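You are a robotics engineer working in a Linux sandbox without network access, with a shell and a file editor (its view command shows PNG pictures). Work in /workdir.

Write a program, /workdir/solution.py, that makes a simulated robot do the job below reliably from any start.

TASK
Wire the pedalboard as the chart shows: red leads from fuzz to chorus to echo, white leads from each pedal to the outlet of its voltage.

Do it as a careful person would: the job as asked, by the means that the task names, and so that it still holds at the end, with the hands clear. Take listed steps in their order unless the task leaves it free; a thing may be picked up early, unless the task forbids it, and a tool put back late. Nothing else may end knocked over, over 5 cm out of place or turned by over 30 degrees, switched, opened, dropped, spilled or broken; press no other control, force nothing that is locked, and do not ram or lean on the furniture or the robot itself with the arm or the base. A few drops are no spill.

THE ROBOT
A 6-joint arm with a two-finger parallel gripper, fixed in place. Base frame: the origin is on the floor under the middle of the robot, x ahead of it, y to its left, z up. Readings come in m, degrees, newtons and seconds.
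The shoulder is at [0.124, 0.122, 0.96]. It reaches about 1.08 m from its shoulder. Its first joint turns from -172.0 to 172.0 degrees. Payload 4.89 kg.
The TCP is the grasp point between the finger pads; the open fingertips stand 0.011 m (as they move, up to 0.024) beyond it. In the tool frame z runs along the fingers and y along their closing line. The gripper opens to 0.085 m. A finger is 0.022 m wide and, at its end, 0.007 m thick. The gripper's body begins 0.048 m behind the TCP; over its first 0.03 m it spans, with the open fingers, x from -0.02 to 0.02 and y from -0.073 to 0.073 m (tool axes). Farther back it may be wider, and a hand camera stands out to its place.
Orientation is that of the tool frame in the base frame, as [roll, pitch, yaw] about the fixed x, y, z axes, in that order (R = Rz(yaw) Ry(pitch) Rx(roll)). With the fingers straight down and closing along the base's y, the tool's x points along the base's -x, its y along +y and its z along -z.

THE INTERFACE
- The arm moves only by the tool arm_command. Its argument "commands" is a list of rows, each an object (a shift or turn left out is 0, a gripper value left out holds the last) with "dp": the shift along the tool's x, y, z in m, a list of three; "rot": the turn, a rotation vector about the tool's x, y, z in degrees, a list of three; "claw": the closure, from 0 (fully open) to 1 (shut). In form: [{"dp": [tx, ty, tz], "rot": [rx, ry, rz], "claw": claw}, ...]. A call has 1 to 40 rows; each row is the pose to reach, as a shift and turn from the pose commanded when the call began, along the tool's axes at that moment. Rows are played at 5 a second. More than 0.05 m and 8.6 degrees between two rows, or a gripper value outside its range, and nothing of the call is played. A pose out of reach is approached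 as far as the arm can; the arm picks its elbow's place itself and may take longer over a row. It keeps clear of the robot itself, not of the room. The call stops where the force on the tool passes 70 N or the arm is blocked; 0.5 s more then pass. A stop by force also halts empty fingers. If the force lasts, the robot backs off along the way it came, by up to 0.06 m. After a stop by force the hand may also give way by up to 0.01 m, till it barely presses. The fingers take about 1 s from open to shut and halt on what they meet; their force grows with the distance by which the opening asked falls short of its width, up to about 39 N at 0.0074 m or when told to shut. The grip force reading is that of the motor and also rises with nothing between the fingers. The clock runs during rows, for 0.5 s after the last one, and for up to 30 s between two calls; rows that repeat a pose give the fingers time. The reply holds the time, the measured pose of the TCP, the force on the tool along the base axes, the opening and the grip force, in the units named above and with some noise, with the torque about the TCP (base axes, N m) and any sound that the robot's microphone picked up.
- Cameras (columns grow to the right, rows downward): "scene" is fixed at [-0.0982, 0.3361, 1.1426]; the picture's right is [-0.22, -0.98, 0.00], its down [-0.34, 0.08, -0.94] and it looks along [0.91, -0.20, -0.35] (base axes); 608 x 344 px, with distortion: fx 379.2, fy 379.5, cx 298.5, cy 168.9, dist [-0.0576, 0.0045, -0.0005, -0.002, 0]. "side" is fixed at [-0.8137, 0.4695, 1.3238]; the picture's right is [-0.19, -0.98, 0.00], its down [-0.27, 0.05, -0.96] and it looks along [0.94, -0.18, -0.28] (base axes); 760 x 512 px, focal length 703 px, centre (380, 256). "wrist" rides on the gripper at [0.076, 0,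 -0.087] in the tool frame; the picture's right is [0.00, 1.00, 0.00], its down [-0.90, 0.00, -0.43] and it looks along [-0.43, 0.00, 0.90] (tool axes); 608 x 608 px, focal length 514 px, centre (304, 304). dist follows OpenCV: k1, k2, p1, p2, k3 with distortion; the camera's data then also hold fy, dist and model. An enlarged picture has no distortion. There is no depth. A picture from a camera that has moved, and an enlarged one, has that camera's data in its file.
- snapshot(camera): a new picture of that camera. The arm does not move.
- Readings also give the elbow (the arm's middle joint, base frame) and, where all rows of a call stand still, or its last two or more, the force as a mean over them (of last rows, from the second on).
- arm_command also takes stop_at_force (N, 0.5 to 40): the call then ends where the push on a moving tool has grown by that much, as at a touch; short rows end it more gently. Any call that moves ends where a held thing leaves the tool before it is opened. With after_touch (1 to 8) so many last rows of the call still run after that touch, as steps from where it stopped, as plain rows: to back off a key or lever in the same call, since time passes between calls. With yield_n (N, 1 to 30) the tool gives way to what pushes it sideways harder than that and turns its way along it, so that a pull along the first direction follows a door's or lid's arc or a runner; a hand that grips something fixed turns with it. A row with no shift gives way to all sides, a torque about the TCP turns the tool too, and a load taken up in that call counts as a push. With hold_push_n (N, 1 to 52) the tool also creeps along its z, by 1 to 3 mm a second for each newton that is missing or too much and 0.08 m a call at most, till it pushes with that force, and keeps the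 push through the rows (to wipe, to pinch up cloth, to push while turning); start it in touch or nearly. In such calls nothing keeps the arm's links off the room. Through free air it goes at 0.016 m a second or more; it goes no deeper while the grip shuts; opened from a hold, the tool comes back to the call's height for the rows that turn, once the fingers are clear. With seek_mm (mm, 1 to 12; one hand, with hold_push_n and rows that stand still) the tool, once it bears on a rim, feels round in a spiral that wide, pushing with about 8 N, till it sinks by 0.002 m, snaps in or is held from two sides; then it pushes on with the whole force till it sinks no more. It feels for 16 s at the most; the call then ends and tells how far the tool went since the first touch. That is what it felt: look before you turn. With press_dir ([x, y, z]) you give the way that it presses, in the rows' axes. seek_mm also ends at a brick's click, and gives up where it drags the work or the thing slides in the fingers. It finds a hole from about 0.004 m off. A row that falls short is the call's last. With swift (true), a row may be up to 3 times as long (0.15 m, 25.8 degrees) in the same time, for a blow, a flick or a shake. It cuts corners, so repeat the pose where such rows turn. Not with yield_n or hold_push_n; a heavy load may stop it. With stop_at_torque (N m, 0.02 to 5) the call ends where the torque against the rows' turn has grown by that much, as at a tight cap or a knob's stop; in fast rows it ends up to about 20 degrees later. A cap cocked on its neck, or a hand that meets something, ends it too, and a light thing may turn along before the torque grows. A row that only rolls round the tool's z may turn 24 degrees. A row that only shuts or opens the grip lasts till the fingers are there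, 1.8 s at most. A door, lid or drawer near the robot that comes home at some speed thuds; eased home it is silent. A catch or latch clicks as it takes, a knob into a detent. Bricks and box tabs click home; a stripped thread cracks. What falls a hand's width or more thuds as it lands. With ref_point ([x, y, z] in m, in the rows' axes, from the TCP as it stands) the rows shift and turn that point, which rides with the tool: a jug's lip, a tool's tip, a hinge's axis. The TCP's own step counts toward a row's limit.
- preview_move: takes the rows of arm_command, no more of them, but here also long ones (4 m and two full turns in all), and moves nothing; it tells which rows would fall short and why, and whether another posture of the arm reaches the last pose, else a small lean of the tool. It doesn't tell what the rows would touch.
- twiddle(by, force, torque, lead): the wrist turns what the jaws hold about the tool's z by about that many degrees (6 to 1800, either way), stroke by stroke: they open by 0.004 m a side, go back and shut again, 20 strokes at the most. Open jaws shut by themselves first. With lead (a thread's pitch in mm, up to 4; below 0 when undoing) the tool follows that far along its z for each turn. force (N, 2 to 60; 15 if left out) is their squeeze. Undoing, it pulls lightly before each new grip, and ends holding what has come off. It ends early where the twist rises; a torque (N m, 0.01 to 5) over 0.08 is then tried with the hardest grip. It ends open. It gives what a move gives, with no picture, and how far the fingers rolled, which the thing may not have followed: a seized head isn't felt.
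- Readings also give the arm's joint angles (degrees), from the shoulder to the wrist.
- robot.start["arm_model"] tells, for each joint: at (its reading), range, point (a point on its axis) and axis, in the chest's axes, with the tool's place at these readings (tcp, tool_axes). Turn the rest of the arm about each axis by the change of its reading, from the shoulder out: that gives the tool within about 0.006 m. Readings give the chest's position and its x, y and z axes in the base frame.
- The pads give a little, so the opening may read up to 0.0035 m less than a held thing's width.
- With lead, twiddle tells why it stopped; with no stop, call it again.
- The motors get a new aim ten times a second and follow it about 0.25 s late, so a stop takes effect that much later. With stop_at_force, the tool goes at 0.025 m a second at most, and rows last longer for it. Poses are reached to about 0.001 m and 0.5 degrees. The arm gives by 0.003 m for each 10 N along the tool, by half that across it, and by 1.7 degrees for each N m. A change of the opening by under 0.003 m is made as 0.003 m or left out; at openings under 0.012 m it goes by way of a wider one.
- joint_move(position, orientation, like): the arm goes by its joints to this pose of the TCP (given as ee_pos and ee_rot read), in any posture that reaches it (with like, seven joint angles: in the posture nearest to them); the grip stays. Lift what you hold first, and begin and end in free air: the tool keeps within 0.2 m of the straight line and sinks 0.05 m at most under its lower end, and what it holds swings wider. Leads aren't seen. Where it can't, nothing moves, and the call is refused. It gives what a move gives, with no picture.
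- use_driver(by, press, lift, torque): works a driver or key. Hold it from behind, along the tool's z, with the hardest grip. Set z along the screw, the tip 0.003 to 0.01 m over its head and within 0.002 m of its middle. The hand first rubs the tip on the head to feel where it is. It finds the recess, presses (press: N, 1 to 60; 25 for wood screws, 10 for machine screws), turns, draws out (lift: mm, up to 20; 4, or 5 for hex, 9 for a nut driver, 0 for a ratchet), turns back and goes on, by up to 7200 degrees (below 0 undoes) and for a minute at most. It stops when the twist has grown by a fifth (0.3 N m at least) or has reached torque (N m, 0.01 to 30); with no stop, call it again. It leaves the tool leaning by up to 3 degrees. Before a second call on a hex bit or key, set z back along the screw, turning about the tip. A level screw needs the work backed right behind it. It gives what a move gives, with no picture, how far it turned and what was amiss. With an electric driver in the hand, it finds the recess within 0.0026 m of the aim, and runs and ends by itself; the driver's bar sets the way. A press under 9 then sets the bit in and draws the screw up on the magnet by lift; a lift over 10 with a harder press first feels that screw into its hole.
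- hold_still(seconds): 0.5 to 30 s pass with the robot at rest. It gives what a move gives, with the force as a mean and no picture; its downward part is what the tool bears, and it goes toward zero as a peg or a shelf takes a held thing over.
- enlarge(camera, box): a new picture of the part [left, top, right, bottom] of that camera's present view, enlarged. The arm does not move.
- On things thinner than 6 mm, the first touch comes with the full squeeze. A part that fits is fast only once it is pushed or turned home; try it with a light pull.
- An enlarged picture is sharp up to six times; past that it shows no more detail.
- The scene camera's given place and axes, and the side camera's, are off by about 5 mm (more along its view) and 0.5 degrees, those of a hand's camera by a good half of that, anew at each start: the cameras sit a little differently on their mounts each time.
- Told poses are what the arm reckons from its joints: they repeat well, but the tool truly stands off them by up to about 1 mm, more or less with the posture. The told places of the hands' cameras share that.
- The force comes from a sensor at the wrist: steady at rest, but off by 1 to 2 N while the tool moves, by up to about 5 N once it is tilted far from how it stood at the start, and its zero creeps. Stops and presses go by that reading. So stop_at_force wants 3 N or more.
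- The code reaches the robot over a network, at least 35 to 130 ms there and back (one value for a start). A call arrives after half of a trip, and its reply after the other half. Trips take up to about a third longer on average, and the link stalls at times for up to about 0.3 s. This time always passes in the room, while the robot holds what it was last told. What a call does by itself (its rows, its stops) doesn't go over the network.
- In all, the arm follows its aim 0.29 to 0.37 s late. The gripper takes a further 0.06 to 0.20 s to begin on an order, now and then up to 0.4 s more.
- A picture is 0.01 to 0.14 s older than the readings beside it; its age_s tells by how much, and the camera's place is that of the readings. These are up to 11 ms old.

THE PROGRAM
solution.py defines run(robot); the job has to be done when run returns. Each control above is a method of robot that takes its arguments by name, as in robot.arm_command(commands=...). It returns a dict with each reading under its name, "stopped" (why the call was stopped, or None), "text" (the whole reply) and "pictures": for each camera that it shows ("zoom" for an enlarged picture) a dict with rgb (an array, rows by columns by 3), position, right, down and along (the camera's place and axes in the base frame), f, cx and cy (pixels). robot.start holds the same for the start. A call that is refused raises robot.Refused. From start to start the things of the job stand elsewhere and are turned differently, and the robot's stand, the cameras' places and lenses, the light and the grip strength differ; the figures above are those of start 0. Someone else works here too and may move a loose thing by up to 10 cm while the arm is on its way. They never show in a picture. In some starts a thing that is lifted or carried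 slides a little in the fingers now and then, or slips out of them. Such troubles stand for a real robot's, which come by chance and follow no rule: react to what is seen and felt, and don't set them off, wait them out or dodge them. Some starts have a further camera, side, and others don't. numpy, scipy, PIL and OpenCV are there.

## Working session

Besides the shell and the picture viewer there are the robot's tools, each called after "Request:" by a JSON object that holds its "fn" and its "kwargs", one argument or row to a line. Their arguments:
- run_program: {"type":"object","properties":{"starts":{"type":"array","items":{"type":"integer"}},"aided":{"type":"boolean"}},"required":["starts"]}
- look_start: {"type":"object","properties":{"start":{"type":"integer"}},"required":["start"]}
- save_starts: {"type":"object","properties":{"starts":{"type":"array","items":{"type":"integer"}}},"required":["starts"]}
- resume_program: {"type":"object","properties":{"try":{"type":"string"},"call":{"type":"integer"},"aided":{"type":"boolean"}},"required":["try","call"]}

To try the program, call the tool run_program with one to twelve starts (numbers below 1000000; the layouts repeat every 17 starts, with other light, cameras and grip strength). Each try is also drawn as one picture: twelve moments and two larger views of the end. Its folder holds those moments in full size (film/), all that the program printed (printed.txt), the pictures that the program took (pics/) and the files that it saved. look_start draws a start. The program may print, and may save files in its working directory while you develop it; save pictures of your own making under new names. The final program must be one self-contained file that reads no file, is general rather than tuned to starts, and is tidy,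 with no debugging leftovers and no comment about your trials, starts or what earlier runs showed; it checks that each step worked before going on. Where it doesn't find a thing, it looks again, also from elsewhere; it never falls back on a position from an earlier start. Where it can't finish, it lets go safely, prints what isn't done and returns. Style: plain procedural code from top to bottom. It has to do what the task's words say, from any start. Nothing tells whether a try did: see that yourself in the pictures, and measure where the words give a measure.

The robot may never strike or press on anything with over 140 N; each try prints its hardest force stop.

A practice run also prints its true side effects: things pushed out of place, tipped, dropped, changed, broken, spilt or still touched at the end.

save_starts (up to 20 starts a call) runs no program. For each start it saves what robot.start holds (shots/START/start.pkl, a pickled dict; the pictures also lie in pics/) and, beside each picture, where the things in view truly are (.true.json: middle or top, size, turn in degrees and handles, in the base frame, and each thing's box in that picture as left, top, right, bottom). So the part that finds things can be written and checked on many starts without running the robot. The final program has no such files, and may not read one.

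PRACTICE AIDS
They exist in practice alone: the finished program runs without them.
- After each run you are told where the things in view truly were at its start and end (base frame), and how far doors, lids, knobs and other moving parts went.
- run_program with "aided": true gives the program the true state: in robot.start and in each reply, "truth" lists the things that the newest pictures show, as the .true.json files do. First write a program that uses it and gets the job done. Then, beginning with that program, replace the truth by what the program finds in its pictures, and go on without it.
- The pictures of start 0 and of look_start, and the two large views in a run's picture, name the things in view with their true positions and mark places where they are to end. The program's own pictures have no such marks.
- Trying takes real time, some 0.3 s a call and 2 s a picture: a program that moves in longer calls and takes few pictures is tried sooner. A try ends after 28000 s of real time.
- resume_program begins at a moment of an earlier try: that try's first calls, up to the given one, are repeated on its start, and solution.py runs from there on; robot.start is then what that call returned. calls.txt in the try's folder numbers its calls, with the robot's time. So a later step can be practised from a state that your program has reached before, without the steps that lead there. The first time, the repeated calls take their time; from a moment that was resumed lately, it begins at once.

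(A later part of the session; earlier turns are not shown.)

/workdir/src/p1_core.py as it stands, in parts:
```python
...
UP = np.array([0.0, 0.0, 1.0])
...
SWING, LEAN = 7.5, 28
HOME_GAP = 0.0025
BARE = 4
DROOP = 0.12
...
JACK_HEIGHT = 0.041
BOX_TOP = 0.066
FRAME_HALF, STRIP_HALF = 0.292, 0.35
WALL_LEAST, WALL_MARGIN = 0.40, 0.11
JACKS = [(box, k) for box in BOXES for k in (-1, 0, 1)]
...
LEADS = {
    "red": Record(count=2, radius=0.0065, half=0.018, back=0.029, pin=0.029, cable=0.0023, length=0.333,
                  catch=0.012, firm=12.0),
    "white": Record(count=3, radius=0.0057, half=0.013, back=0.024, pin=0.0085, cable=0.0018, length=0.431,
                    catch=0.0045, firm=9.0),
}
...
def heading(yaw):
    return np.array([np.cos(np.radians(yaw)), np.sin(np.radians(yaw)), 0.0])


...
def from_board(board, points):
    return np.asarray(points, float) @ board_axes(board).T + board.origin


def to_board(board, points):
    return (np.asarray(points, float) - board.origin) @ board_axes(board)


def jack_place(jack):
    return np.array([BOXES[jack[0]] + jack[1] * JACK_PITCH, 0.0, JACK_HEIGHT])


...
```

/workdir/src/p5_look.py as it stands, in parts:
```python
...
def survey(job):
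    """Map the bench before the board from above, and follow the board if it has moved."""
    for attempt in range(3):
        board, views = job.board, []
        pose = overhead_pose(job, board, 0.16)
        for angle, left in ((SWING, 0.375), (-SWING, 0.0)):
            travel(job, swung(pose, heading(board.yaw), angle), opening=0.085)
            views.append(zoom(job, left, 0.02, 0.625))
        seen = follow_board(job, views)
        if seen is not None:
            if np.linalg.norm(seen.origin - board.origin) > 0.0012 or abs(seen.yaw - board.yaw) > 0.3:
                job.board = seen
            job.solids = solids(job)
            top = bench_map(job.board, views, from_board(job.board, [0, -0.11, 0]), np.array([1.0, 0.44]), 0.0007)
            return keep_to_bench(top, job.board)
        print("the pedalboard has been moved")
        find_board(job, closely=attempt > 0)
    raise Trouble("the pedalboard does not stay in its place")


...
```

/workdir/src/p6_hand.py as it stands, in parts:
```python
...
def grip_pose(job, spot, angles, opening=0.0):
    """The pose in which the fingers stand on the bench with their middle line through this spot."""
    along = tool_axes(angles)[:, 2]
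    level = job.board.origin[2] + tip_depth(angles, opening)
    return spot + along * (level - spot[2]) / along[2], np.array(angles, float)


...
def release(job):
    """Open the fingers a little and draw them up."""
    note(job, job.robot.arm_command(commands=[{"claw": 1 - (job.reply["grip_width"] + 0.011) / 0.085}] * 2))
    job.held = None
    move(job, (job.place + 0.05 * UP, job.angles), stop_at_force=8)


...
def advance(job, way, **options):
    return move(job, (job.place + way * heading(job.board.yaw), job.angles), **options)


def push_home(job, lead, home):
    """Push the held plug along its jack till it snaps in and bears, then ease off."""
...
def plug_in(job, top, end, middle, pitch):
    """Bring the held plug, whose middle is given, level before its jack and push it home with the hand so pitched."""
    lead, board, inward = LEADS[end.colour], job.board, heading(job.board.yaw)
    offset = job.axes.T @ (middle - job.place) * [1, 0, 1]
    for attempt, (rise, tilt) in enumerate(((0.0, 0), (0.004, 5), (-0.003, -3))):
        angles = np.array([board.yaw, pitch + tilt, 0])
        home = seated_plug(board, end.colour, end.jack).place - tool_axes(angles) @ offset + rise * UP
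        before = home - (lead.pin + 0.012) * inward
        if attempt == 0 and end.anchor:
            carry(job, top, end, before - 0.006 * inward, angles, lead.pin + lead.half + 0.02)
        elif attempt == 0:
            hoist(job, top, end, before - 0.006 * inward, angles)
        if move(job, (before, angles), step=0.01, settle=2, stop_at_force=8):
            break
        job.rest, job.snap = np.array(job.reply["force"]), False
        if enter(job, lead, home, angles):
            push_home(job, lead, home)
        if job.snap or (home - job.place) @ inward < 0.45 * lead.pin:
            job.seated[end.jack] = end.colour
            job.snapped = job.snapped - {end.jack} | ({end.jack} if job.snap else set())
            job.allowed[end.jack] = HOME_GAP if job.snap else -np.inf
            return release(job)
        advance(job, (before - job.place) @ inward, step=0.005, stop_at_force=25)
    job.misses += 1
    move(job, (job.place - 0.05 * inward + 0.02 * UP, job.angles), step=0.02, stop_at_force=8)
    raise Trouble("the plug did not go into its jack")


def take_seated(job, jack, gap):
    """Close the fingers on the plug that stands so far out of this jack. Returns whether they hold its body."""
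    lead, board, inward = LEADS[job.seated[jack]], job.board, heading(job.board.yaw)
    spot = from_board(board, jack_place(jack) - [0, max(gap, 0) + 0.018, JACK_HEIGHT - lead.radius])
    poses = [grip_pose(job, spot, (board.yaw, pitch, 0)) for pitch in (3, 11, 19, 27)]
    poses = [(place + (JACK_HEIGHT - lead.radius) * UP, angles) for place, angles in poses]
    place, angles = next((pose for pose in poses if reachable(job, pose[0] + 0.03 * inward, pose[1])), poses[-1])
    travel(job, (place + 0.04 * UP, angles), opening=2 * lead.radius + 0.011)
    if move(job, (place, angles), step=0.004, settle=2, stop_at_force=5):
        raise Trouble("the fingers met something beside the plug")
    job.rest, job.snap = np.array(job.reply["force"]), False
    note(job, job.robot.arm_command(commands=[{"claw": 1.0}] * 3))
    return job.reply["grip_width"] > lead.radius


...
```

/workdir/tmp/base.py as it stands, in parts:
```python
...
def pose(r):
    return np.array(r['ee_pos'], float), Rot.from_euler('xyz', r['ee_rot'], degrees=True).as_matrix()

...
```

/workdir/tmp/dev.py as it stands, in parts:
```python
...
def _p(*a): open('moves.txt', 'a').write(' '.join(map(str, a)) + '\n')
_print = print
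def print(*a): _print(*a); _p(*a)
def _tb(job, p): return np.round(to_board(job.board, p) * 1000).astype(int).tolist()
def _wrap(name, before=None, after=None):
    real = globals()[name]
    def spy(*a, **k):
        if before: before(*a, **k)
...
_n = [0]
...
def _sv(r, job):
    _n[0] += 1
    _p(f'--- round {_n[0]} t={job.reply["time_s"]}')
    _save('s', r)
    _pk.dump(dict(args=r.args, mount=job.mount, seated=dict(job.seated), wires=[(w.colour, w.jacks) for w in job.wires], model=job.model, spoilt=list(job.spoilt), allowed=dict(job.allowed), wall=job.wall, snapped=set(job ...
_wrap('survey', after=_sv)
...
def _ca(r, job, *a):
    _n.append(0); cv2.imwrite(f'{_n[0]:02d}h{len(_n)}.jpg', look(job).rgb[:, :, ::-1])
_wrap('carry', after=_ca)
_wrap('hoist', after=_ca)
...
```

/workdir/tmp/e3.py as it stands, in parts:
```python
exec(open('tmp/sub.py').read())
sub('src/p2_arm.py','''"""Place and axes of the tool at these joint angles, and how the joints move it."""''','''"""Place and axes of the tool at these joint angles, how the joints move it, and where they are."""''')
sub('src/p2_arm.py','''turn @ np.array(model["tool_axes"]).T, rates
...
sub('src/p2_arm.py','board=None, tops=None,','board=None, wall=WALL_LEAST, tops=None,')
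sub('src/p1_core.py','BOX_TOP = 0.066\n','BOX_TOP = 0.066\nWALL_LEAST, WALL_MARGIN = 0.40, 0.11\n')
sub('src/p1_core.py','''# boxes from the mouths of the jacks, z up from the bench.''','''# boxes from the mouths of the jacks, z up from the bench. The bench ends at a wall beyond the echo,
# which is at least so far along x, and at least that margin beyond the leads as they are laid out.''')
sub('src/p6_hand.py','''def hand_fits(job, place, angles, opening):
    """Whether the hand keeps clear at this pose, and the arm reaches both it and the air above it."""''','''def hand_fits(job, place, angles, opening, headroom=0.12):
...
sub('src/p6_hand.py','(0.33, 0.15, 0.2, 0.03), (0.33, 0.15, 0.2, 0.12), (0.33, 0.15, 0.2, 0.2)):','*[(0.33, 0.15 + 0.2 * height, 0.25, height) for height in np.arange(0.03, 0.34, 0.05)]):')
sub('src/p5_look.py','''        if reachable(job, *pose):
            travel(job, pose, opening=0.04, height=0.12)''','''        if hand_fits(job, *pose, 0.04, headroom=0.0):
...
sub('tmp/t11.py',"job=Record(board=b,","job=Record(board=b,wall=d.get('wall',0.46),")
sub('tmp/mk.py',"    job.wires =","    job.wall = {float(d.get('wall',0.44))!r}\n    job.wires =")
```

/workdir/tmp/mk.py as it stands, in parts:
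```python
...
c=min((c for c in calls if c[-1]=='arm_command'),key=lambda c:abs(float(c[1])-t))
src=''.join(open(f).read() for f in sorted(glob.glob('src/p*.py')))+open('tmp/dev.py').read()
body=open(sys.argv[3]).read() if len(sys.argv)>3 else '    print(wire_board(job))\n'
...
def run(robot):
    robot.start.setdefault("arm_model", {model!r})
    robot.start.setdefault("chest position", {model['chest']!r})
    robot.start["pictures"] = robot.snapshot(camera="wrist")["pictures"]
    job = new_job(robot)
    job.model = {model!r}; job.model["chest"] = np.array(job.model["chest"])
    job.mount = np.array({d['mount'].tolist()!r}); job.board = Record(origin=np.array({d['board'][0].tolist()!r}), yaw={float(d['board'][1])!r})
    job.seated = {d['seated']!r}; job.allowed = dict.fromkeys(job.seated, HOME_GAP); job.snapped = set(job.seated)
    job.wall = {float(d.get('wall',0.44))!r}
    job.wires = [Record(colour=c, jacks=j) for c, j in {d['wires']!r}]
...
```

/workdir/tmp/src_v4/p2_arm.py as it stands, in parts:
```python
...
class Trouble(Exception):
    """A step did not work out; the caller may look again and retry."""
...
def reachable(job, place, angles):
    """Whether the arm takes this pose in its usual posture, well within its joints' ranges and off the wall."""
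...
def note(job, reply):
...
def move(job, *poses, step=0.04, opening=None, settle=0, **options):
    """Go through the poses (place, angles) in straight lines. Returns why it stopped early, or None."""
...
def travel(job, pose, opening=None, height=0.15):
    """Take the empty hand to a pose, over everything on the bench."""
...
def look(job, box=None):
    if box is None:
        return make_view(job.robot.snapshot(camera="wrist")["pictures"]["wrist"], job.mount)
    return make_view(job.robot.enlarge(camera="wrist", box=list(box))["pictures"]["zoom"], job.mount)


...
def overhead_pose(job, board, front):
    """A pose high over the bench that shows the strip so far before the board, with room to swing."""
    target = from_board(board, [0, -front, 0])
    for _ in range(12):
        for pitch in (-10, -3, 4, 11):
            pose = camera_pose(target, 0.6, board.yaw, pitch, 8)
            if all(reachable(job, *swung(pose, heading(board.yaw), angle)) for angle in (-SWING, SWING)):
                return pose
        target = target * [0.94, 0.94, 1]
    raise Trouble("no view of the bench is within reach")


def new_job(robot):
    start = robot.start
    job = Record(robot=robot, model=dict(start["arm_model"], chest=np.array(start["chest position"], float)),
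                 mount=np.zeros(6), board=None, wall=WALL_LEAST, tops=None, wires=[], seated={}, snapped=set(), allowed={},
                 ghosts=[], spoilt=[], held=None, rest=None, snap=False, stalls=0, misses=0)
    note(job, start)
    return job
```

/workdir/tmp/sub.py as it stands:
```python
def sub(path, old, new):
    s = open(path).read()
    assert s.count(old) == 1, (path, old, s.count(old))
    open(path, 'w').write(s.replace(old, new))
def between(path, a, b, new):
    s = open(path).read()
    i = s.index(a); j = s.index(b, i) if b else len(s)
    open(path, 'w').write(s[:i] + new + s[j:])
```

View /workdir/tmp/a.png

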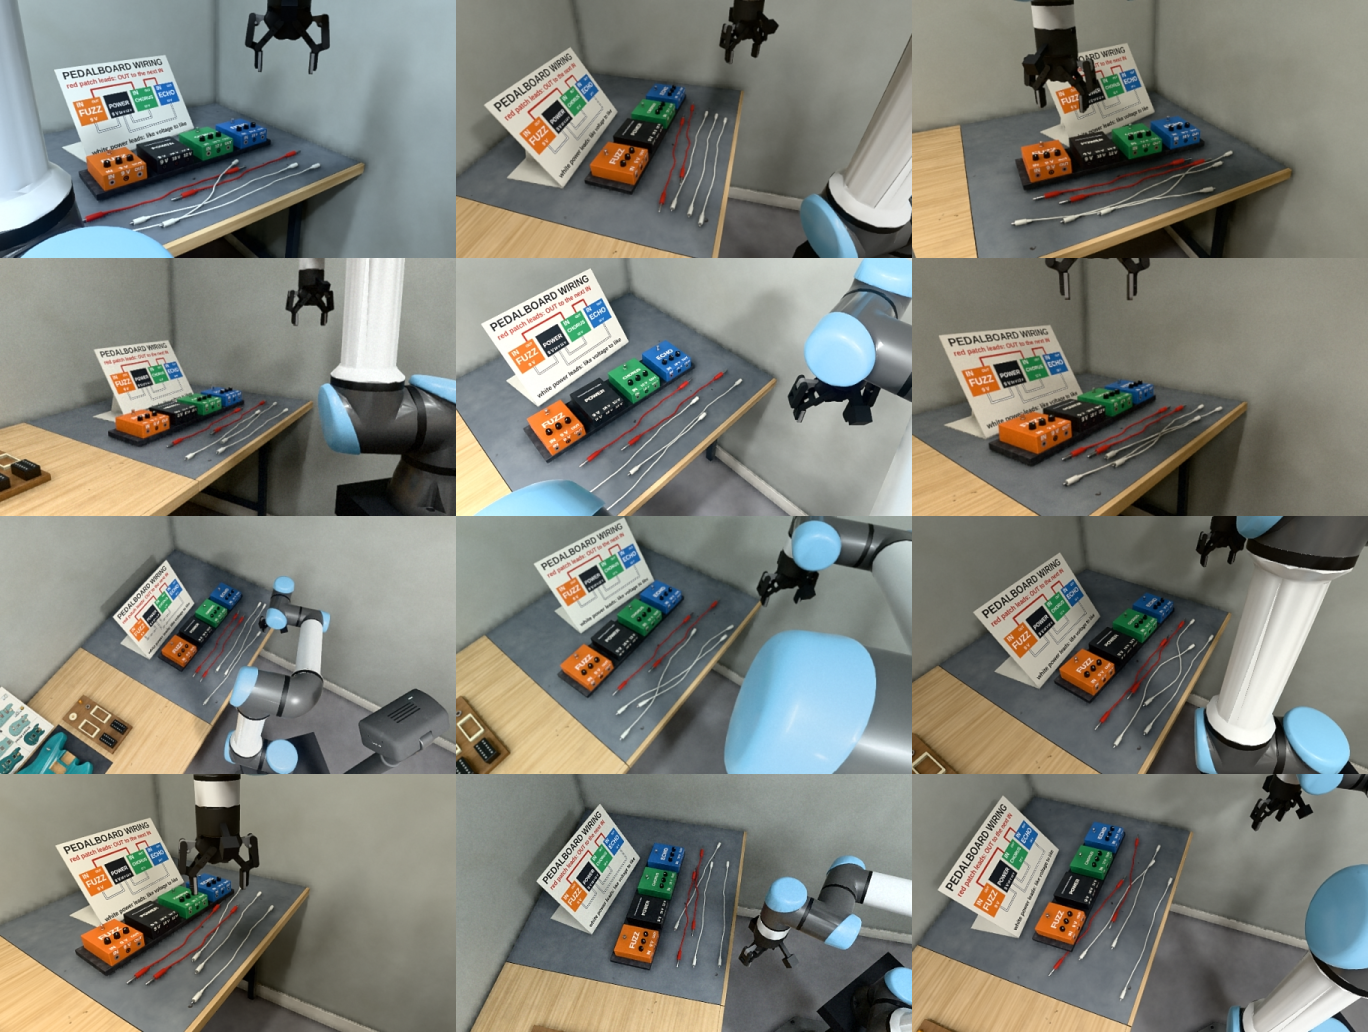

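```bash
cd /workdir && for f in runs/0{1,2}*/moves.txt; do awk -v f=$f '/PRESS/{p=$0} /PLUG/{p=""} /    at /{ if(p!="") {print f, p, $0; p=""} }' $f; done | sed 's/runs.//; s/.moves.txt//' | cut -c1-150 | grep -v "  SNAP\|] SNAP" ; echo; grep -h -A8 "REPLUG" runs/023_start49/moves.txt runs/023_start51/moves.txt | cut -c1-150
```

```text
011_start29 2 PRESS ('fuzz', 1) 0.014542014319423101     at -8.4 [3.2 0.8] NO SNAP Fmax 7
011_start29 3 PRESS ('fuzz', 1) 0.012049603862250787     at -8.8 [ 2.6 -0.1] NO SNAP Fmax 8
011_start29 9 PRESS ('echo', -1) 0.021264854425098536     at -18.4 [2.8 1.4] NO SNAP Fmax 5
011_start29 29 PRESS ('fuzz', 0) 0.003080052102101497     at -2.9 [2.6 0.5] NO SNAP Fmax 12
012_start19 29 PRESS ('supply', 0) 0.0029804492393306955     at 0.1 [0.2 0.1] NO SNAP Fmax 23
012_start23 18 PRESS ('chorus', 0) 0.008201343684253284     at -5.5 [-0.3  0.1] NO SNAP Fmax 22
012_start23 41 PRESS ('chorus', 0) 0.0053274876647741425     at -3.4 [-0.6 -0.4] NO SNAP Fmax 10
012_start23 49 PRESS ('supply', -1) 0.004779555081892345     at -3.0 [-0.5  0.1] NO SNAP Fmax 5
012_start23 51 PRESS ('chorus', 0) 0.005400598923551015     at -5.4 [-0.6 -0.2] NO SNAP Fmax 13
012_start23 52 PRESS ('chorus', 0) 0.005223898218649414     at -4.7 [-0.1 -0.1] NO SNAP Fmax 13
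023_start51 2 PRESS ('chorus', -1) -0.001778391804125392     at 4.0 [ 0.8 -0.7] NO SNAP Fmax 24

13 REPLUG ('supply', -1) False
983.0 [-107.9  -19.6   99.1] [42.9  2.8  0.3] F[-0.1  0.1  0.8] w0.0224 [] 
986.1 [-107.2  -18.6   60.7] [42.9  3.2  0.1] F[-0.2  0.4  1.3] w0.0224 [] 
987.8 [-106.3  -18.6   60.6] [42.8  3.2 -0.1] F[ 2.2 -0.3  1. ] w0.0112 [] 
990.7 [-107.   -38.7   60.4] [42.9  3.2  0. ] F[0.1 0.7 0.3] w0.0112 ['heard: pop'] 
     990.7 -107 -39 60 w 0.0112 ['heard: pop'] 
991.8 [-106.4  -47.2   60.3] [42.9  3.2  0.1] F[0.  0.8 0.2] w0.0112 [] 
13 PLUG -107 -42 0 > supply -1 m 0 tilt 0 z 41
   lift 0
--
16 REPLUG ('echo', 0) True
939.7 [213.  -19.2 100. ] [42.3  3.1 -0.2] F[ 0.1 -1.6  0.2] w0.0226 [] 
942.9 [213.1 -19.1  60.2] [42.3  3.1 -0.2] F[-0.2 -1.1  0.2] w0.0226 [] 
944.8 [212.5 -19.   60.3] [42.9  2.8  0.2] F[-2.7 -1.5 -0.1] w0.0113 [] 
947.4 [213.6 -39.1  60.1] [42.6  3.2  0.2] F[-0.  -1.1  0. ] w0.0113 ['heard: pop'] 
     947.4 214 -39 60 w 0.0113 ['heard: pop'] 
948.4 [213.4 -47.5  60.3] [42.6  3.2  0.2] F[ 0.1 -0.8  0. ] w0.0113 [] 
16 PLUG 214 -41 0 > echo 0 m 0 tilt 0 z 41
   lift 0
```

```bash
cd /workdir && python3 - <<'E'
exec(open('tmp/sub.py').read())
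P='src/p6_hand.py'
between(P,'def take_seated(',None,'''def take_seated(job, lead, jack, gap):
    """Close the fingers on the plug that stands so far out of this jack. Returns whether they hold its body."""
    board, inward = job.board, heading(job.board.yaw)
    spot = from_board(board, jack_place(jack) - [0, max(gap, 0) + 0.018, JACK_HEIGHT - lead.radius])
    poses = [grip_pose(job, spot, (board.yaw, pitch, 0)) for pitch in (3, 11, 19, 27)]
    poses = [(place + (JACK_HEIGHT - lead.radius) * UP, angles) for place, angles in poses]
    place, angles = next((pose for pose in poses if reachable(job, pose[0] + 0.03 * inward, pose[1])), poses[-1])
    travel(job, (place + 0.04 * UP, angles), opening=2 * lead.radius + 0.011)
    if move(job, (place, angles), step=0.004, settle=2, stop_at_force=5):
        raise Trouble("the fingers met something beside the plug")
    job.rest, job.snap = np.array(job.reply["force"]), False
    note(job, job.robot.arm_command(commands=[{"claw": 1.0}] * 3))
    return job.reply["grip_width"] > lead.radius


def draw_out(job, lead, way):
    """Pull the gripped plug straight out of its jack and so far beyond."""
    if advance(job, -0.02, step=0.002, stop_at_force=22) or advance(job, 0.02 - lead.pin - way, step=0.005, stop_at_force=8):
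        release(job)
        raise Trouble("the plug does not come out of its jack")
    job.held = 2 * lead.radius


def press_again(job, jack, gap):
    """Grip a plug that isn't surely home and push it in. If it doesn't snap in, it is home only if it did so before."""
    colour, snapped, inward = job.seated[jack], job.allowed[jack] > 0, heading(job.board.yaw)
    lead = LEADS[colour]
    job.allowed[jack] += 0.002
    if not snapped:
        del job.seated[jack]
    if take_seated(job, lead, jack, gap):
        home = job.place + gap * inward
        push_home(job, lead, home)
        if not snapped and not job.snap:
            draw_out(job, lead, 0.04)
            raise Trouble("the plug does not snap in")
        job.seated[jack] = colour
        job.allowed[jack] = HOME_GAP + max((home - job.place) @ inward + 0.002, 0) * (not job.snap)
    elif job.reply["grip_width"] < lead.cable:
        job.seated.pop(jack, None)
    release(job)


def lay_out_again(job, top, end):
    """Draw the seated plug of a lead whose other end can't be taken, lay the lead out anew and put the plug back."""
    lead, plug = LEADS[end.colour], end.anchor
    if not take_seated(job, lead, plug.jack, 0.0):
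        release(job)
        raise Trouble("the seated plug was not gripped")
    offset = plug.place - job.place
    draw_out(job, lead, 0.02)
    del job.seated[plug.jack]
    first = Record(colour=end.colour, place=job.place + offset, yaw=plug.yaw, jack=plug.jack, anchor=None, path=end.path[::-1])
    plug_in(job, top, first, first.place, job.angles[1])
''')
sub(P,'''            job.snapped = job.snapped - {end.jack} | ({end.jack} if job.snap else set())
''','')
sub('src/p2_arm.py','''seated={}, snapped=set(), allowed={},''','''seated={}, allowed={},''')
sub('src/p2_arm.py','''from_board(board, [0, -front, 0])''','''from_board(board, [MAP_MIDDLE, -front, 0])''')
sub('src/p5_look.py','''from_board(job.board, [0, -0.11, 0])''','''from_board(job.board, [MAP_MIDDLE, -0.11, 0])''')
sub('src/p1_core.py','HOME_GAP = 0.0025\n','HOME_GAP = 0.002\n')
sub('src/p1_core.py','FRAME_HALF, STRIP_HALF = 0.292, 0.35\n','FRAME_HALF, STRIP_HALF, MAP_MIDDLE = 0.292, 0.35, -0.04\n')
P='tmp/dev.py'
sub(P,"snapped=set(job.snapped), ","")
sub(P,"def print(*a): _print(*a); _p(*a)","""def print(*a):
    _p(*a)
    line = ' '.join(map(str, a))
    if not any(k in line for k in (' PLUG ', ' SHIFT ', '   land', '   w ', 'in row ')) or 'thud' in line or 'pop' in line: _print(line if line[0].isdigit() else f'{_n[0]} {line.strip()}')
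    if 'pedalboard is wired' in line: _print('rounds', _n[0])""")
sub(P,"""    _n.append(0); cv2.imwrite(f'{_n[0]:02d}h{len(_n)}.jpg', look(job).rgb[:, :, ::-1])
""","""    _n.append(0); r = job.robot.snapshot(camera='wrist'); cv2.imwrite(f'{_n[0]:02d}h{len(_n)}.jpg', np.array(r['pictures']['wrist']['rgb'])[:, :, ::-1])
    t = r.get('truth'); t = (t['things'] if isinstance(t, dict) else t) or []
    x = min([x for x in t if 'plug' in x['name']], key=lambda x: np.linalg.norm(x['centre'] - job.place), default=None)
    if x: _p('  INHAND', a[1].colour, 'second' if a[1].anchor else 'first', (to_board(job.board, x['centre']) * 1000).round(1), (to_board(job.board, job.place) * 1000).round(1), x['tilt'], x.get('foot_top_z'), job.angles.round(1), job.reply['grip_force'])
""")
sub('tmp/mk.py',"; job.snapped = set(job.seated)","")
E
grep -n snapped src/*.py | head; ./build.sh dev
```

```text
src/p6_hand.py:364:    colour, snapped, inward = job.seated[jack], job.allowed[jack] > 0, heading(job.board.yaw)
src/p6_hand.py:367:    if not snapped:
src/p6_hand.py:372:        if not snapped and not job.snap:
1413 solution.py
```

Request:
{"fn": "run_program", "kwargs": {
  "starts": [53,54,55,56,57,58,60,61,63],
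  "aided": true
}}

```text
start 53: the program ran to its end; ended at 1377 s after 626 calls; force stops 0; side effects: none; picture: runs/024_start53/film.png
truly, at the start (base frame, m): patch lead middle [0.497, 0.204, 0.743]; patch plug middle [0.356, 0.347, 0.746], turned 47.0 degrees; patch plug middle [0.639, 0.061, 0.746], turned 46.0 degrees; patch lead middle [0.581, 0.094, 0.743]; patch plug middle [0.437, 0.234, 0.746], turned 48.0 degrees; patch plug middle [0.725, -0.047, 0.746], turned 47.0 degrees; power lead middle [0.453, 0.16, 0.743]; power plug middle [0.281, 0.317, 0.746], turned -133.0 degrees; power plug middle [0.582, -0.028, 0.746], turned 126.0 degrees; power lead middle [0.544, 0.044, 0.742]; power plug middle [0.385, 0.2, 0.746], turned -151.0 degrees; power plug middle [0.726, -0.092, 0.746], turned -141.0 degrees; power lead middle [0.453, 0.052, 0.742]; power plug middle [0.296, 0.228, 0.746], turned -138.0 degrees; power plug middle [0.611, -0.123, 0.746], turned -138.0 degrees; pedalboard middle [0.673, 0.215, 0.781], turned -47.0 degrees
truly, at the end (base frame, m): patch lead middle [0.491, 0.146, 0.76]; patch plug middle [0.636, 0.133, 0.781], turned -84.0 degrees; patch plug middle [0.492, 0.288, 0.781], turned -46.0 degrees; patch lead middle [0.623, -0.015, 0.76]; patch plug middle [0.686, 0.081, 0.781], turned 134.0 degrees; patch plug middle [0.734, 0.029, 0.781], turned 104.0 degrees; power lead middle [0.58, 0.038, 0.761]; power plug middle [0.754, -0.001, 0.781], turned 85.0 degrees; power plug middle [0.56, 0.207, 0.781], turned -46.0 degrees; power lead middle [0.525, 0.07, 0.758]; power plug middle [0.657, 0.103, 0.781], turned 136.0 degrees; power plug middle [0.585, 0.181, 0.781], turned -47.0 degrees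; power lead middle [0.41, 0.192, 0.757]; power plug middle [0.536, 0.233, 0.781], turned 133.0 degrees; power plug middle [0.463, 0.311, 0.781], turned -48.0 degrees
2 the fingers met something over the bench
3 REPLUG ('chorus', -1) True
3 176.0 35 -39 59 w 0.0124 ['heard: pop']
4 REPLUG ('chorus', -1) True
4 273.5 35 -39 59 w 0.0124 ['heard: pop']
4 at -11.9 [ 0.5 -0.4] NO SNAP Fmax 8
5 PRESS ('chorus', -1) 0.00923174407967187
5 gaps [9.0, 9.5, 9.2, 9.5]
6 the fingers do not hold what they should
7 REPLUG ('chorus', -1) True
7 426.2 35 -39 59 w 0.0124 ['heard: pop']
19 gaps [-0.9, -2.7, -0.8, -0.8, -1.6, -1.6, -1.7, -1.7, -4.1, -0.8]
19 The pedalboard is wired.
rounds 19

start 54: the program ran to its end; ended at 1224 s after 561 calls; force stops 0; side effects: none; picture: runs/024_start54/film.png
truly, at the start (base frame, m): patch lead middle [0.751, 0.204, 0.744]; patch plug middle [0.613, 0.35, 0.746], turned 45.0 degrees; patch plug middle [0.867, 0.042, 0.747], turned 120.0 degrees; patch lead middle [0.865, 0.086, 0.743]; patch plug middle [0.741, 0.242, 0.746], turned 119.0 degrees; patch plug middle [1.0, -0.063, 0.746], turned 43.0 degrees; power lead middle [0.673, 0.177, 0.742]; power plug middle [0.5, 0.337, 0.746], turned -133.0 degrees; power plug middle [0.846, 0.016, 0.746], turned -133.0 degrees; power lead middle [0.745, 0.074, 0.742]; power plug middle [0.563, 0.225, 0.746], turned -130.0 degrees; power plug middle [0.926, -0.077, 0.746], turned -130.0 degrees; power lead middle [0.62, 0.125, 0.742]; power plug middle [0.471, 0.307, 0.746], turned -141.0 degrees; power plug middle [0.768, -0.059, 0.746], turned -141.0 degrees
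truly, at the end (base frame, m): patch lead middle [0.661, 0.208, 0.763]; patch plug middle [0.66, 0.346, 0.781], turned 148.0 degrees; patch plug middle [0.81, 0.197, 0.781], turned 9.0 degrees; patch lead middle [0.81, 0.041, 0.76]; patch plug middle [0.911, 0.097, 0.781], turned 135.0 degrees; patch plug middle [0.861, 0.146, 0.781], turned 135.0 degrees; power lead middle [0.755, 0.103, 0.762]; power plug middle [0.933, 0.068, 0.781], turned -46.0 degrees; power plug middle [0.732, 0.268, 0.781], turned 141.0 degrees; power lead middle [0.58, 0.249, 0.758]; power plug middle [0.706, 0.293, 0.781], turned 136.0 degrees; power plug middle [0.631, 0.368, 0.781], turned -46.0 degrees; power lead middle [0.707, 0.123, 0.759]; power plug middle [0.832, 0.168, 0.781], turned 147.0 degrees; power plug middle [0.757, 0.242, 0.781], turned 119.0 degrees
1 at -10.8 [-0.3 -0.1] NO SNAP Fmax 6
2 PRESS ('chorus', -1) 0.00951995438451975
2 gaps [10.0, 10.6, 9.5, 10.3]
4 at -5.5 [-0.2 -0.7] NO SNAP Fmax 7
5 PRESS ('fuzz', 1) 0.005001810614529711
5 gaps [4.6, 5.6, 5.4, 5.0]
7 at -9.3 [ 0.2 -0. ] NO SNAP Fmax 5
8 PRESS ('chorus', 1) 0.00858519114169944
8 gaps [-2.0, -0.9, 8.8, 8.9, 8.9, 8.6]
18 gaps [-0.6, -2.6, -1.1, -0.4, -1.1, -1.4, -1.1, -1.4, -1.7, -0.4]
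18 The pedalboard is wired.
rounds 18

start 55: the program ran to its end; ended at 970 s after 440 calls; force stops 0; side effects: none; picture: runs/024_start55/film.png
truly, at the start (base frame, m): patch lead middle [0.779, 0.206, 0.743]; patch plug middle [0.634, 0.345, 0.746], turned 52.0 degrees; patch plug middle [0.922, 0.065, 0.746], turned 47.0 degrees; patch lead middle [0.857, 0.1, 0.744]; patch plug middle [0.76, 0.274, 0.747], turned 113.0 degrees; patch plug middle [0.979, -0.059, 0.746], turned 40.0 degrees; power lead middle [0.796, 0.086, 0.742]; power plug middle [0.634, 0.257, 0.746], turned -137.0 degrees; power plug middle [0.957, -0.086, 0.746], turned -137.0 degrees; power lead middle [0.629, 0.126, 0.743]; power plug middle [0.45, 0.28, 0.746], turned -132.0 degrees; power plug middle [0.808, -0.027, 0.746], turned 142.0 degrees; power lead middle [0.7, 0.109, 0.742]; power plug middle [0.577, 0.31, 0.746], turned -149.0 degrees; power plug middle [0.822, -0.093, 0.746], turned -148.0 degrees
truly, at the end (base frame, m): patch lead middle [0.675, 0.236, 0.76]; patch plug middle [0.821, 0.218, 0.781], turned -179.0 degrees; patch plug middle [0.681, 0.377, 0.781], turned -44.0 degrees; patch lead middle [0.807, 0.065, 0.764]; patch plug middle [0.868, 0.164, 0.781], turned -49.0 degrees; patch plug middle [0.914, 0.111, 0.781], turned -48.0 degrees; power lead middle [0.766, 0.118, 0.764]; power plug middle [0.747, 0.294, 0.781], turned 133.0 degrees; power plug middle [0.934, 0.081, 0.781], turned 133.0 degrees; power lead middle [0.594, 0.285, 0.757]; power plug middle [0.723, 0.321, 0.781], turned 132.0 degrees; power plug middle [0.653, 0.401, 0.781], turned -44.0 degrees; power lead middle [0.706, 0.16, 0.758]; power plug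 middle [0.77, 0.267, 0.781], turned 131.0 degrees; power plug middle [0.84, 0.188, 0.781], turned 131.0 degrees
12 gaps [-0.3, -3.4, -0.3, -0.5, -0.3, -1.0, -1.1, -1.3, -1.8, -0.9]
12 The pedalboard is wired.
rounds 12

start 56: the program ran to its end; ended at 1527 s after 690 calls; force stops 0; side effects: none; picture: runs/024_start56/film.png
truly, at the start (base frame, m): patch lead middle [0.545, 0.193, 0.743]; patch plug middle [0.403, 0.335, 0.746], turned 47.0 degrees; patch plug middle [0.687, 0.051, 0.746], turned 47.0 degrees; patch lead middle [0.612, 0.068, 0.744]; patch plug middle [0.442, 0.174, 0.747], turned 90.0 degrees; patch plug middle [0.756, -0.071, 0.746], turned 48.0 degrees; power lead middle [0.47, 0.186, 0.742]; power plug middle [0.324, 0.371, 0.746], turned -144.0 degrees; power plug middle [0.62, 0.004, 0.746], turned -142.0 degrees; power lead middle [0.442, 0.156, 0.742]; power plug middle [0.296, 0.341, 0.746], turned -142.0 degrees; power plug middle [0.588, -0.029, 0.746], turned -142.0 degrees; power lead middle [0.505, 0.013, 0.742]; power plug middle [0.339, 0.18, 0.746], turned -135.0 degrees; power plug middle [0.672, -0.154, 0.746], turned -135.0 degrees; pedalboard middle [0.629, 0.292, 0.781], turned -39.0 degrees
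truly, at the end (base frame, m): patch lead middle [0.623, 0.048, 0.764]; patch plug middle [0.716, 0.117, 0.781], turned -38.0 degrees; patch plug middle [0.661, 0.161, 0.781], turned -65.0 degrees; patch lead middle [0.458, 0.199, 0.76]; patch plug middle [0.439, 0.337, 0.781], turned -81.0 degrees; patch plug middle [0.605, 0.205, 0.781], turned 99.0 degrees; power lead middle [0.571, 0.096, 0.763]; power plug middle [0.741, 0.09, 0.781], turned 166.0 degrees; power plug middle [0.519, 0.267, 0.781], turned 133.0 degrees; power lead middle [0.504, 0.127, 0.758]; power plug middle [0.63, 0.179, 0.781], turned 121.0 degrees; power plug middle [0.547, 0.245, 0.781], turned -36.0 degrees; power lead middle [0.37, 0.232, 0.756]; power plug middle [0.49, 0.289, 0.78], turned -180.0 degrees; power plug middle [0.407, 0.356, 0.78], turned 108.0 degrees
1 at -19.9 [-0.1 -1.3] NO SNAP Fmax 4
1 162.1 37 -47 64 w 0.0124 ['h: [0.0015, -0.0009, 0.0001]']
1 at -11.0 [-0.3  4.6] NO SNAP Fmax 3
2 PRESS ('chorus', -1) 0.011427214780469937
2 at -6.5 [ 0.3 -0.1] NO SNAP Fmax 3
2 the plug does not snap in
6 board [ 0.2 -0.1] -0.34
7 at -10.9 [ 0.1 -1. ] NO SNAP Fmax 2
8 PRESS ('echo', -1) 0.011430862775395435
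8 at -4.6 [-0.1  0. ] NO SNAP Fmax 3
8 the plug does not snap in
11 at -6.7 [-0.4 -0.9] NO SNAP Fmax 5
12 PRESS ('chorus', 1) 0.0065442627413567385
12 gaps [-0.5, -1.0, 7.3, 6.9, 6.8, 6.5]
12 board [-0.1  0.1] 0.31
20 1488.7 -212 -19 60 w 0.0112 ['h: [0.0033, 0.0025, -0.0012]']
21 gaps [-0.8, -1.6, -0.4, -0.6, -1.4, -1.8, -0.6, -1.4, -4.1, -1.2]
21 The pedalboard is wired.
rounds 21

start 57: the program ran to its end; ended at 1206 s after 535 calls; force stops 0; side effects: none; picture: runs/024_start57/film.png
truly, at the start (base frame, m): patch lead middle [0.764, 0.278, 0.743]; patch plug middle [0.623, 0.42, 0.746], turned 44.0 degrees; patch plug middle [0.92, 0.151, 0.746], turned 56.0 degrees; patch lead middle [0.744, 0.225, 0.744]; patch plug middle [0.608, 0.373, 0.746], turned 54.0 degrees; patch plug middle [0.894, 0.091, 0.746], turned 59.0 degrees; power lead middle [0.862, 0.141, 0.742]; power plug middle [0.662, 0.265, 0.746], turned -127.0 degrees; power plug middle [1.063, 0.019, 0.746], turned -120.0 degrees; power lead middle [0.796, 0.116, 0.742]; power plug middle [0.612, 0.263, 0.746], turned -130.0 degrees; power plug middle [0.981, -0.03, 0.746], turned -131.0 degrees; power lead middle [0.69, 0.124, 0.742]; power plug middle [0.516, 0.283, 0.746], turned -132.0 degrees; power plug middle [0.865, -0.035, 0.746], turned -132.0 degrees
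truly, at the end (base frame, m): patch lead middle [0.699, 0.268, 0.759]; patch plug middle [0.843, 0.25, 0.781], turned -92.0 degrees; patch plug middle [0.705, 0.411, 0.781], turned -46.0 degrees; patch lead middle [0.822, 0.104, 0.761]; patch plug middle [0.936, 0.142, 0.781], turned 134.0 degrees; patch plug middle [0.89, 0.195, 0.781], turned 88.0 degrees; power lead middle [0.623, 0.314, 0.757]; power plug middle [0.746, 0.354, 0.781], turned -50.0 degrees; power plug middle [0.677, 0.434, 0.781], turned 129.0 degrees; power lead middle [0.79, 0.148, 0.762]; power plug middle [0.955, 0.112, 0.781], turned 133.0 degrees; power plug middle [0.77, 0.327, 0.781], turned -42.0 degrees; power lead middle [0.731, 0.187, 0.759]; power plug middle [0.863, 0.219, 0.781], turned 152.0 degrees; power plug middle [0.793, 0.3, 0.781], turned -44.0 degrees
1 at -6.0 [-0.7 -0.8] NO SNAP Fmax 5
2 PRESS ('chorus', -1) 0.005797394325002675
2 gaps [5.8, 6.0, 6.2, 5.8]
8 the fingers met something over the bench
9 REPLUG ('echo', 0) True
9 613.3 213 -39 60 w 0.0111 ['heard: pop']
11 board [-0.   0.7] 0.32
16 gaps [-1.2, -4.1, -1.5, -1.1, -1.2, -3.2, -0.4, -1.0, -4.5, 0.2]
16 The pedalboard is wired.
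rounds 16

start 58: the program ran to its end; ended at 989 s after 444 calls; force stops 0; side effects: none; picture: runs/024_start58/film.png
truly, at the start (base frame, m): patch lead middle [0.62, 0.123, 0.743]; patch plug middle [0.48, 0.266, 0.746], turned 41.0 degrees; patch plug middle [0.777, -0.002, 0.746], turned 55.0 degrees; patch lead middle [0.705, -0.025, 0.744]; patch plug middle [0.568, 0.122, 0.746], turned 50.0 degrees; patch plug middle [0.844, -0.17, 0.746], turned 52.0 degrees; power lead middle [0.674, 0.021, 0.742]; power plug middle [0.528, 0.187, 0.746], turned -165.0 degrees; power plug middle [0.852, -0.126, 0.746], turned -136.0 degrees; power lead middle [0.565, 0.049, 0.742]; power plug middle [0.427, 0.239, 0.746], turned -149.0 degrees; power plug middle [0.707, -0.139, 0.746], turned 71.0 degrees; power lead middle [0.643, -0.085, 0.742]; power plug middle [0.457, 0.059, 0.746], turned -128.0 degrees; power plug middle [0.829, -0.23, 0.746], turned -128.0 degrees; pickup board middle [0.382, 0.714, 0.755], turned -45.0 degrees
truly, at the end (base frame, m): patch lead middle [0.7, -0.055, 0.761]; patch plug middle [0.811, -0.01, 0.781], turned 147.0 degrees; patch plug middle [0.763, 0.04, 0.781], turned 108.0 degrees; patch lead middle [0.567, 0.102, 0.761]; patch plug middle [0.566, 0.245, 0.781], turned 134.0 degrees; patch plug middle [0.713, 0.092, 0.781], turned 123.0 degrees; power lead middle [0.662, -0.007, 0.756]; power plug middle [0.636, 0.165, 0.781], turned 136.0 degrees; power plug middle [0.833, -0.04, 0.781], turned 131.0 degrees; power lead middle [0.612, 0.017, 0.757]; power plug middle [0.734, 0.063, 0.781], turned 135.0 degrees; power plug middle [0.661, 0.139, 0.781], turned 128.0 degrees; power lead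 middle [0.487, 0.148, 0.756]; power plug middle [0.538, 0.268, 0.781], turned 132.0 degrees; power plug middle [0.611, 0.191, 0.781], turned 122.0 degrees
12 gaps [-1.2, -1.5, -3.2, -1.2, -1.1, -3.6, -3.6, -1.3, -3.8, -3.6]
12 The pedalboard is wired.
rounds 12

start 60: the program ran to its end; ended at 1014 s after 468 calls; force stops 0; side effects: none; picture: runs/024_start60/film.png
truly, at the start (base frame, m): patch lead middle [0.736, 0.277, 0.744]; patch plug middle [0.589, 0.414, 0.746], turned -135.0 degrees; patch plug middle [0.883, 0.14, 0.746], turned 48.0 degrees; patch lead middle [0.82, 0.169, 0.744]; patch plug middle [0.665, 0.297, 0.746], turned -130.0 degrees; patch plug middle [0.97, 0.036, 0.746], turned 49.0 degrees; power lead middle [0.713, 0.211, 0.742]; power plug middle [0.544, 0.375, 0.746], turned -134.0 degrees; power plug middle [0.882, 0.047, 0.746], turned -134.0 degrees; power lead middle [0.835, 0.148, 0.742]; power plug middle [0.707, 0.346, 0.746], turned -145.0 degrees; power plug middle [0.959, -0.053, 0.746], turned -148.0 degrees; power lead middle [0.668, 0.142, 0.742]; power plug middle [0.492, 0.298, 0.746], turned -132.0 degrees; power plug middle [0.844, -0.015, 0.746], turned -132.0 degrees
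truly, at the end (base frame, m): patch lead middle [0.675, 0.3, 0.761]; patch plug middle [0.821, 0.287, 0.781], turned -64.0 degrees; patch plug middle [0.676, 0.441, 0.781], turned -45.0 degrees; patch lead middle [0.802, 0.152, 0.761]; patch plug middle [0.919, 0.183, 0.781], turned 137.0 degrees; patch plug middle [0.871, 0.234, 0.781], turned 124.0 degrees; power lead middle [0.716, 0.216, 0.757]; power plug middle [0.842, 0.257, 0.781], turned 136.0 degrees; power plug middle [0.77, 0.334, 0.781], turned -46.0 degrees; power lead middle [0.772, 0.183, 0.758]; power plug middle [0.939, 0.153, 0.781], turned -89.0 degrees; power plug middle [0.745, 0.36, 0.781], turned -45.0 degrees; power lead middle [0.598, 0.342, 0.757]; power plug middle [0.648, 0.464, 0.781], turned 132.0 degrees; power plug middle [0.721, 0.387, 0.781], turned 135.0 degrees
13 gaps [-2.0, -2.9, -1.9, -1.7, -2.5, -4.6, -1.1, -2.4, -2.7, -1.6]
13 The pedalboard is wired.
rounds 13

start 61: the program ran to its end; ended at 1245 s after 578 calls; force stops 0; side effects: none; picture: runs/024_start61/film.png
truly, at the start (base frame, m): patch lead middle [0.704, 0.321, 0.743]; patch plug middle [0.595, 0.49, 0.748], turned -55.0 degrees; patch plug middle [0.812, 0.152, 0.746], turned 35.0 degrees; patch lead middle [0.819, 0.112, 0.744]; patch plug middle [0.672, 0.247, 0.746], turned 43.0 degrees; patch plug middle [0.984, -0.004, 0.746], turned -124.0 degrees; power lead middle [0.725, 0.198, 0.742]; power plug middle [0.596, 0.395, 0.746], turned -148.0 degrees; power plug middle [0.844, -0.004, 0.746], turned 30.0 degrees; power lead middle [0.745, 0.109, 0.742]; power plug middle [0.586, 0.283, 0.746], turned -137.0 degrees; power plug middle [0.904, -0.065, 0.746], turned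 -137.0 degrees; power lead middle [0.573, 0.153, 0.742]; power plug middle [0.416, 0.328, 0.746], turned -138.0 degrees; power plug middle [0.73, -0.023, 0.746], turned -138.0 degrees
truly, at the end (base frame, m): patch lead middle [0.705, 0.197, 0.76]; patch plug middle [0.696, 0.341, 0.781], turned 138.0 degrees; patch plug middle [0.85, 0.195, 0.781], turned 80.0 degrees; patch lead middle [0.846, 0.046, 0.76]; patch plug middle [0.902, 0.146, 0.781], turned -81.0 degrees; patch plug middle [0.953, 0.097, 0.781], turned -28.0 degrees; power lead middle [0.798, 0.098, 0.762]; power plug middle [0.975, 0.069, 0.781], turned 135.0 degrees; power plug middle [0.769, 0.264, 0.781], turned -21.0 degrees; power lead middle [0.743, 0.125, 0.758]; power plug middle [0.872, 0.167, 0.781], turned 167.0 degrees; power plug middle [0.796, 0.24, 0.781], turned -32.0 degrees; power lead middle [0.622, 0.239, 0.757]; power plug middle [0.743, 0.289, 0.781], turned -46.0 degrees; power plug middle [0.666, 0.362, 0.781], turned -60.0 degrees
1 freed
2 at -10.9 [ 0.6 -1.5] NO SNAP Fmax 3
3 PRESS ('chorus', -1) 0.011021583191652237
3 gaps [10.4, 11.4, 11.2, 11.0]
14 at -2.5 [0.8 3.5] NO SNAP Fmax 2
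15 PRESS ('fuzz', 0) 0.004527485460569143
15 at -0.6 [0.  0.2] NO SNAP Fmax 18
15 the plug does not snap in
17 gaps [-0.8, -3.5, -0.6, -0.8, -0.6, -1.5, -0.6, -1.4, -2.3, -0.9]
17 The pedalboard is wired.
rounds 17

start 63: the program ran to its end; ended at 1229 s after 577 calls; force stops 0; side effects: none; picture: runs/024_start63/film.png
truly, at the start (base frame, m): patch lead middle [0.59, 0.208, 0.743]; patch plug middle [0.448, 0.35, 0.746], turned 46.0 degrees; patch plug middle [0.736, 0.07, 0.746], turned 49.0 degrees; patch lead middle [0.647, 0.123, 0.743]; patch plug middle [0.496, 0.255, 0.746], turned 51.0 degrees; patch plug middle [0.8, -0.008, 0.746], turned 54.0 degrees; power lead middle [0.544, 0.177, 0.742]; power plug middle [0.382, 0.348, 0.746], turned -137.0 degrees; power plug middle [0.706, 0.005, 0.746], turned -137.0 degrees; power lead middle [0.553, 0.063, 0.742]; power plug middle [0.395, 0.239, 0.746], turned -137.0 degrees; power plug middle [0.708, -0.115, 0.746], turned -137.0 degrees; power lead middle [0.45, 0.153, 0.742]; power plug middle [0.293, 0.329, 0.746], turned -136.0 degrees; power plug middle [0.609, -0.022, 0.746], turned -135.0 degrees
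truly, at the end (base frame, m): patch lead middle [0.689, 0.024, 0.759]; patch plug middle [0.74, 0.127, 0.781], turned 150.0 degrees; patch plug middle [0.793, 0.081, 0.781], turned -30.0 degrees; patch lead middle [0.537, 0.174, 0.763]; patch plug middle [0.686, 0.174, 0.781], turned 143.0 degrees; patch plug middle [0.526, 0.313, 0.781], turned -39.0 degrees; power lead middle [0.643, 0.069, 0.761]; power plug middle [0.817, 0.053, 0.781], turned -44.0 degrees; power plug middle [0.603, 0.239, 0.781], turned 136.0 degrees; power lead middle [0.461, 0.203, 0.757]; power plug middle [0.576, 0.263, 0.781], turned 156.0 degrees; power plug middle [0.496, 0.333, 0.781], turned -40.0 degrees; power lead middle [0.583, 0.099, 0.759]; power plug middle [0.71, 0.146, 0.781], turned -46.0 degrees; power plug middle [0.63, 0.216, 0.781], turned 136.0 degrees
1 at -8.2 [-1.2 -2.3] NO SNAP Fmax 3
2 PRESS ('chorus', -1) 0.009055736037678463
2 gaps [8.7, 9.2, 9.4, 9.1]
3 at -5.9 [-0.4 -0.3] NO SNAP Fmax 7
4 PRESS ('fuzz', 1) 0.0050625822150001006
4 gaps [5.3, 5.3, 5.3, 5.1]
9 board [-0.3  0.1] -0.32
15 at -1.6 [-0.3  2.7] NO SNAP Fmax 23
16 PRESS ('fuzz', 0) 0.005555464018018524
16 at -2.1 [-0.2  0.7] NO SNAP Fmax 23
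16 the plug does not snap in
16 board [0.3 0.1] 0.32
18 gaps [-0.6, -1.4, -1.3, -0.6, -1.1, -1.2, -1.3, -1.3, -1.4, -0.3]
18 The pedalboard is wired.
rounds 18
```

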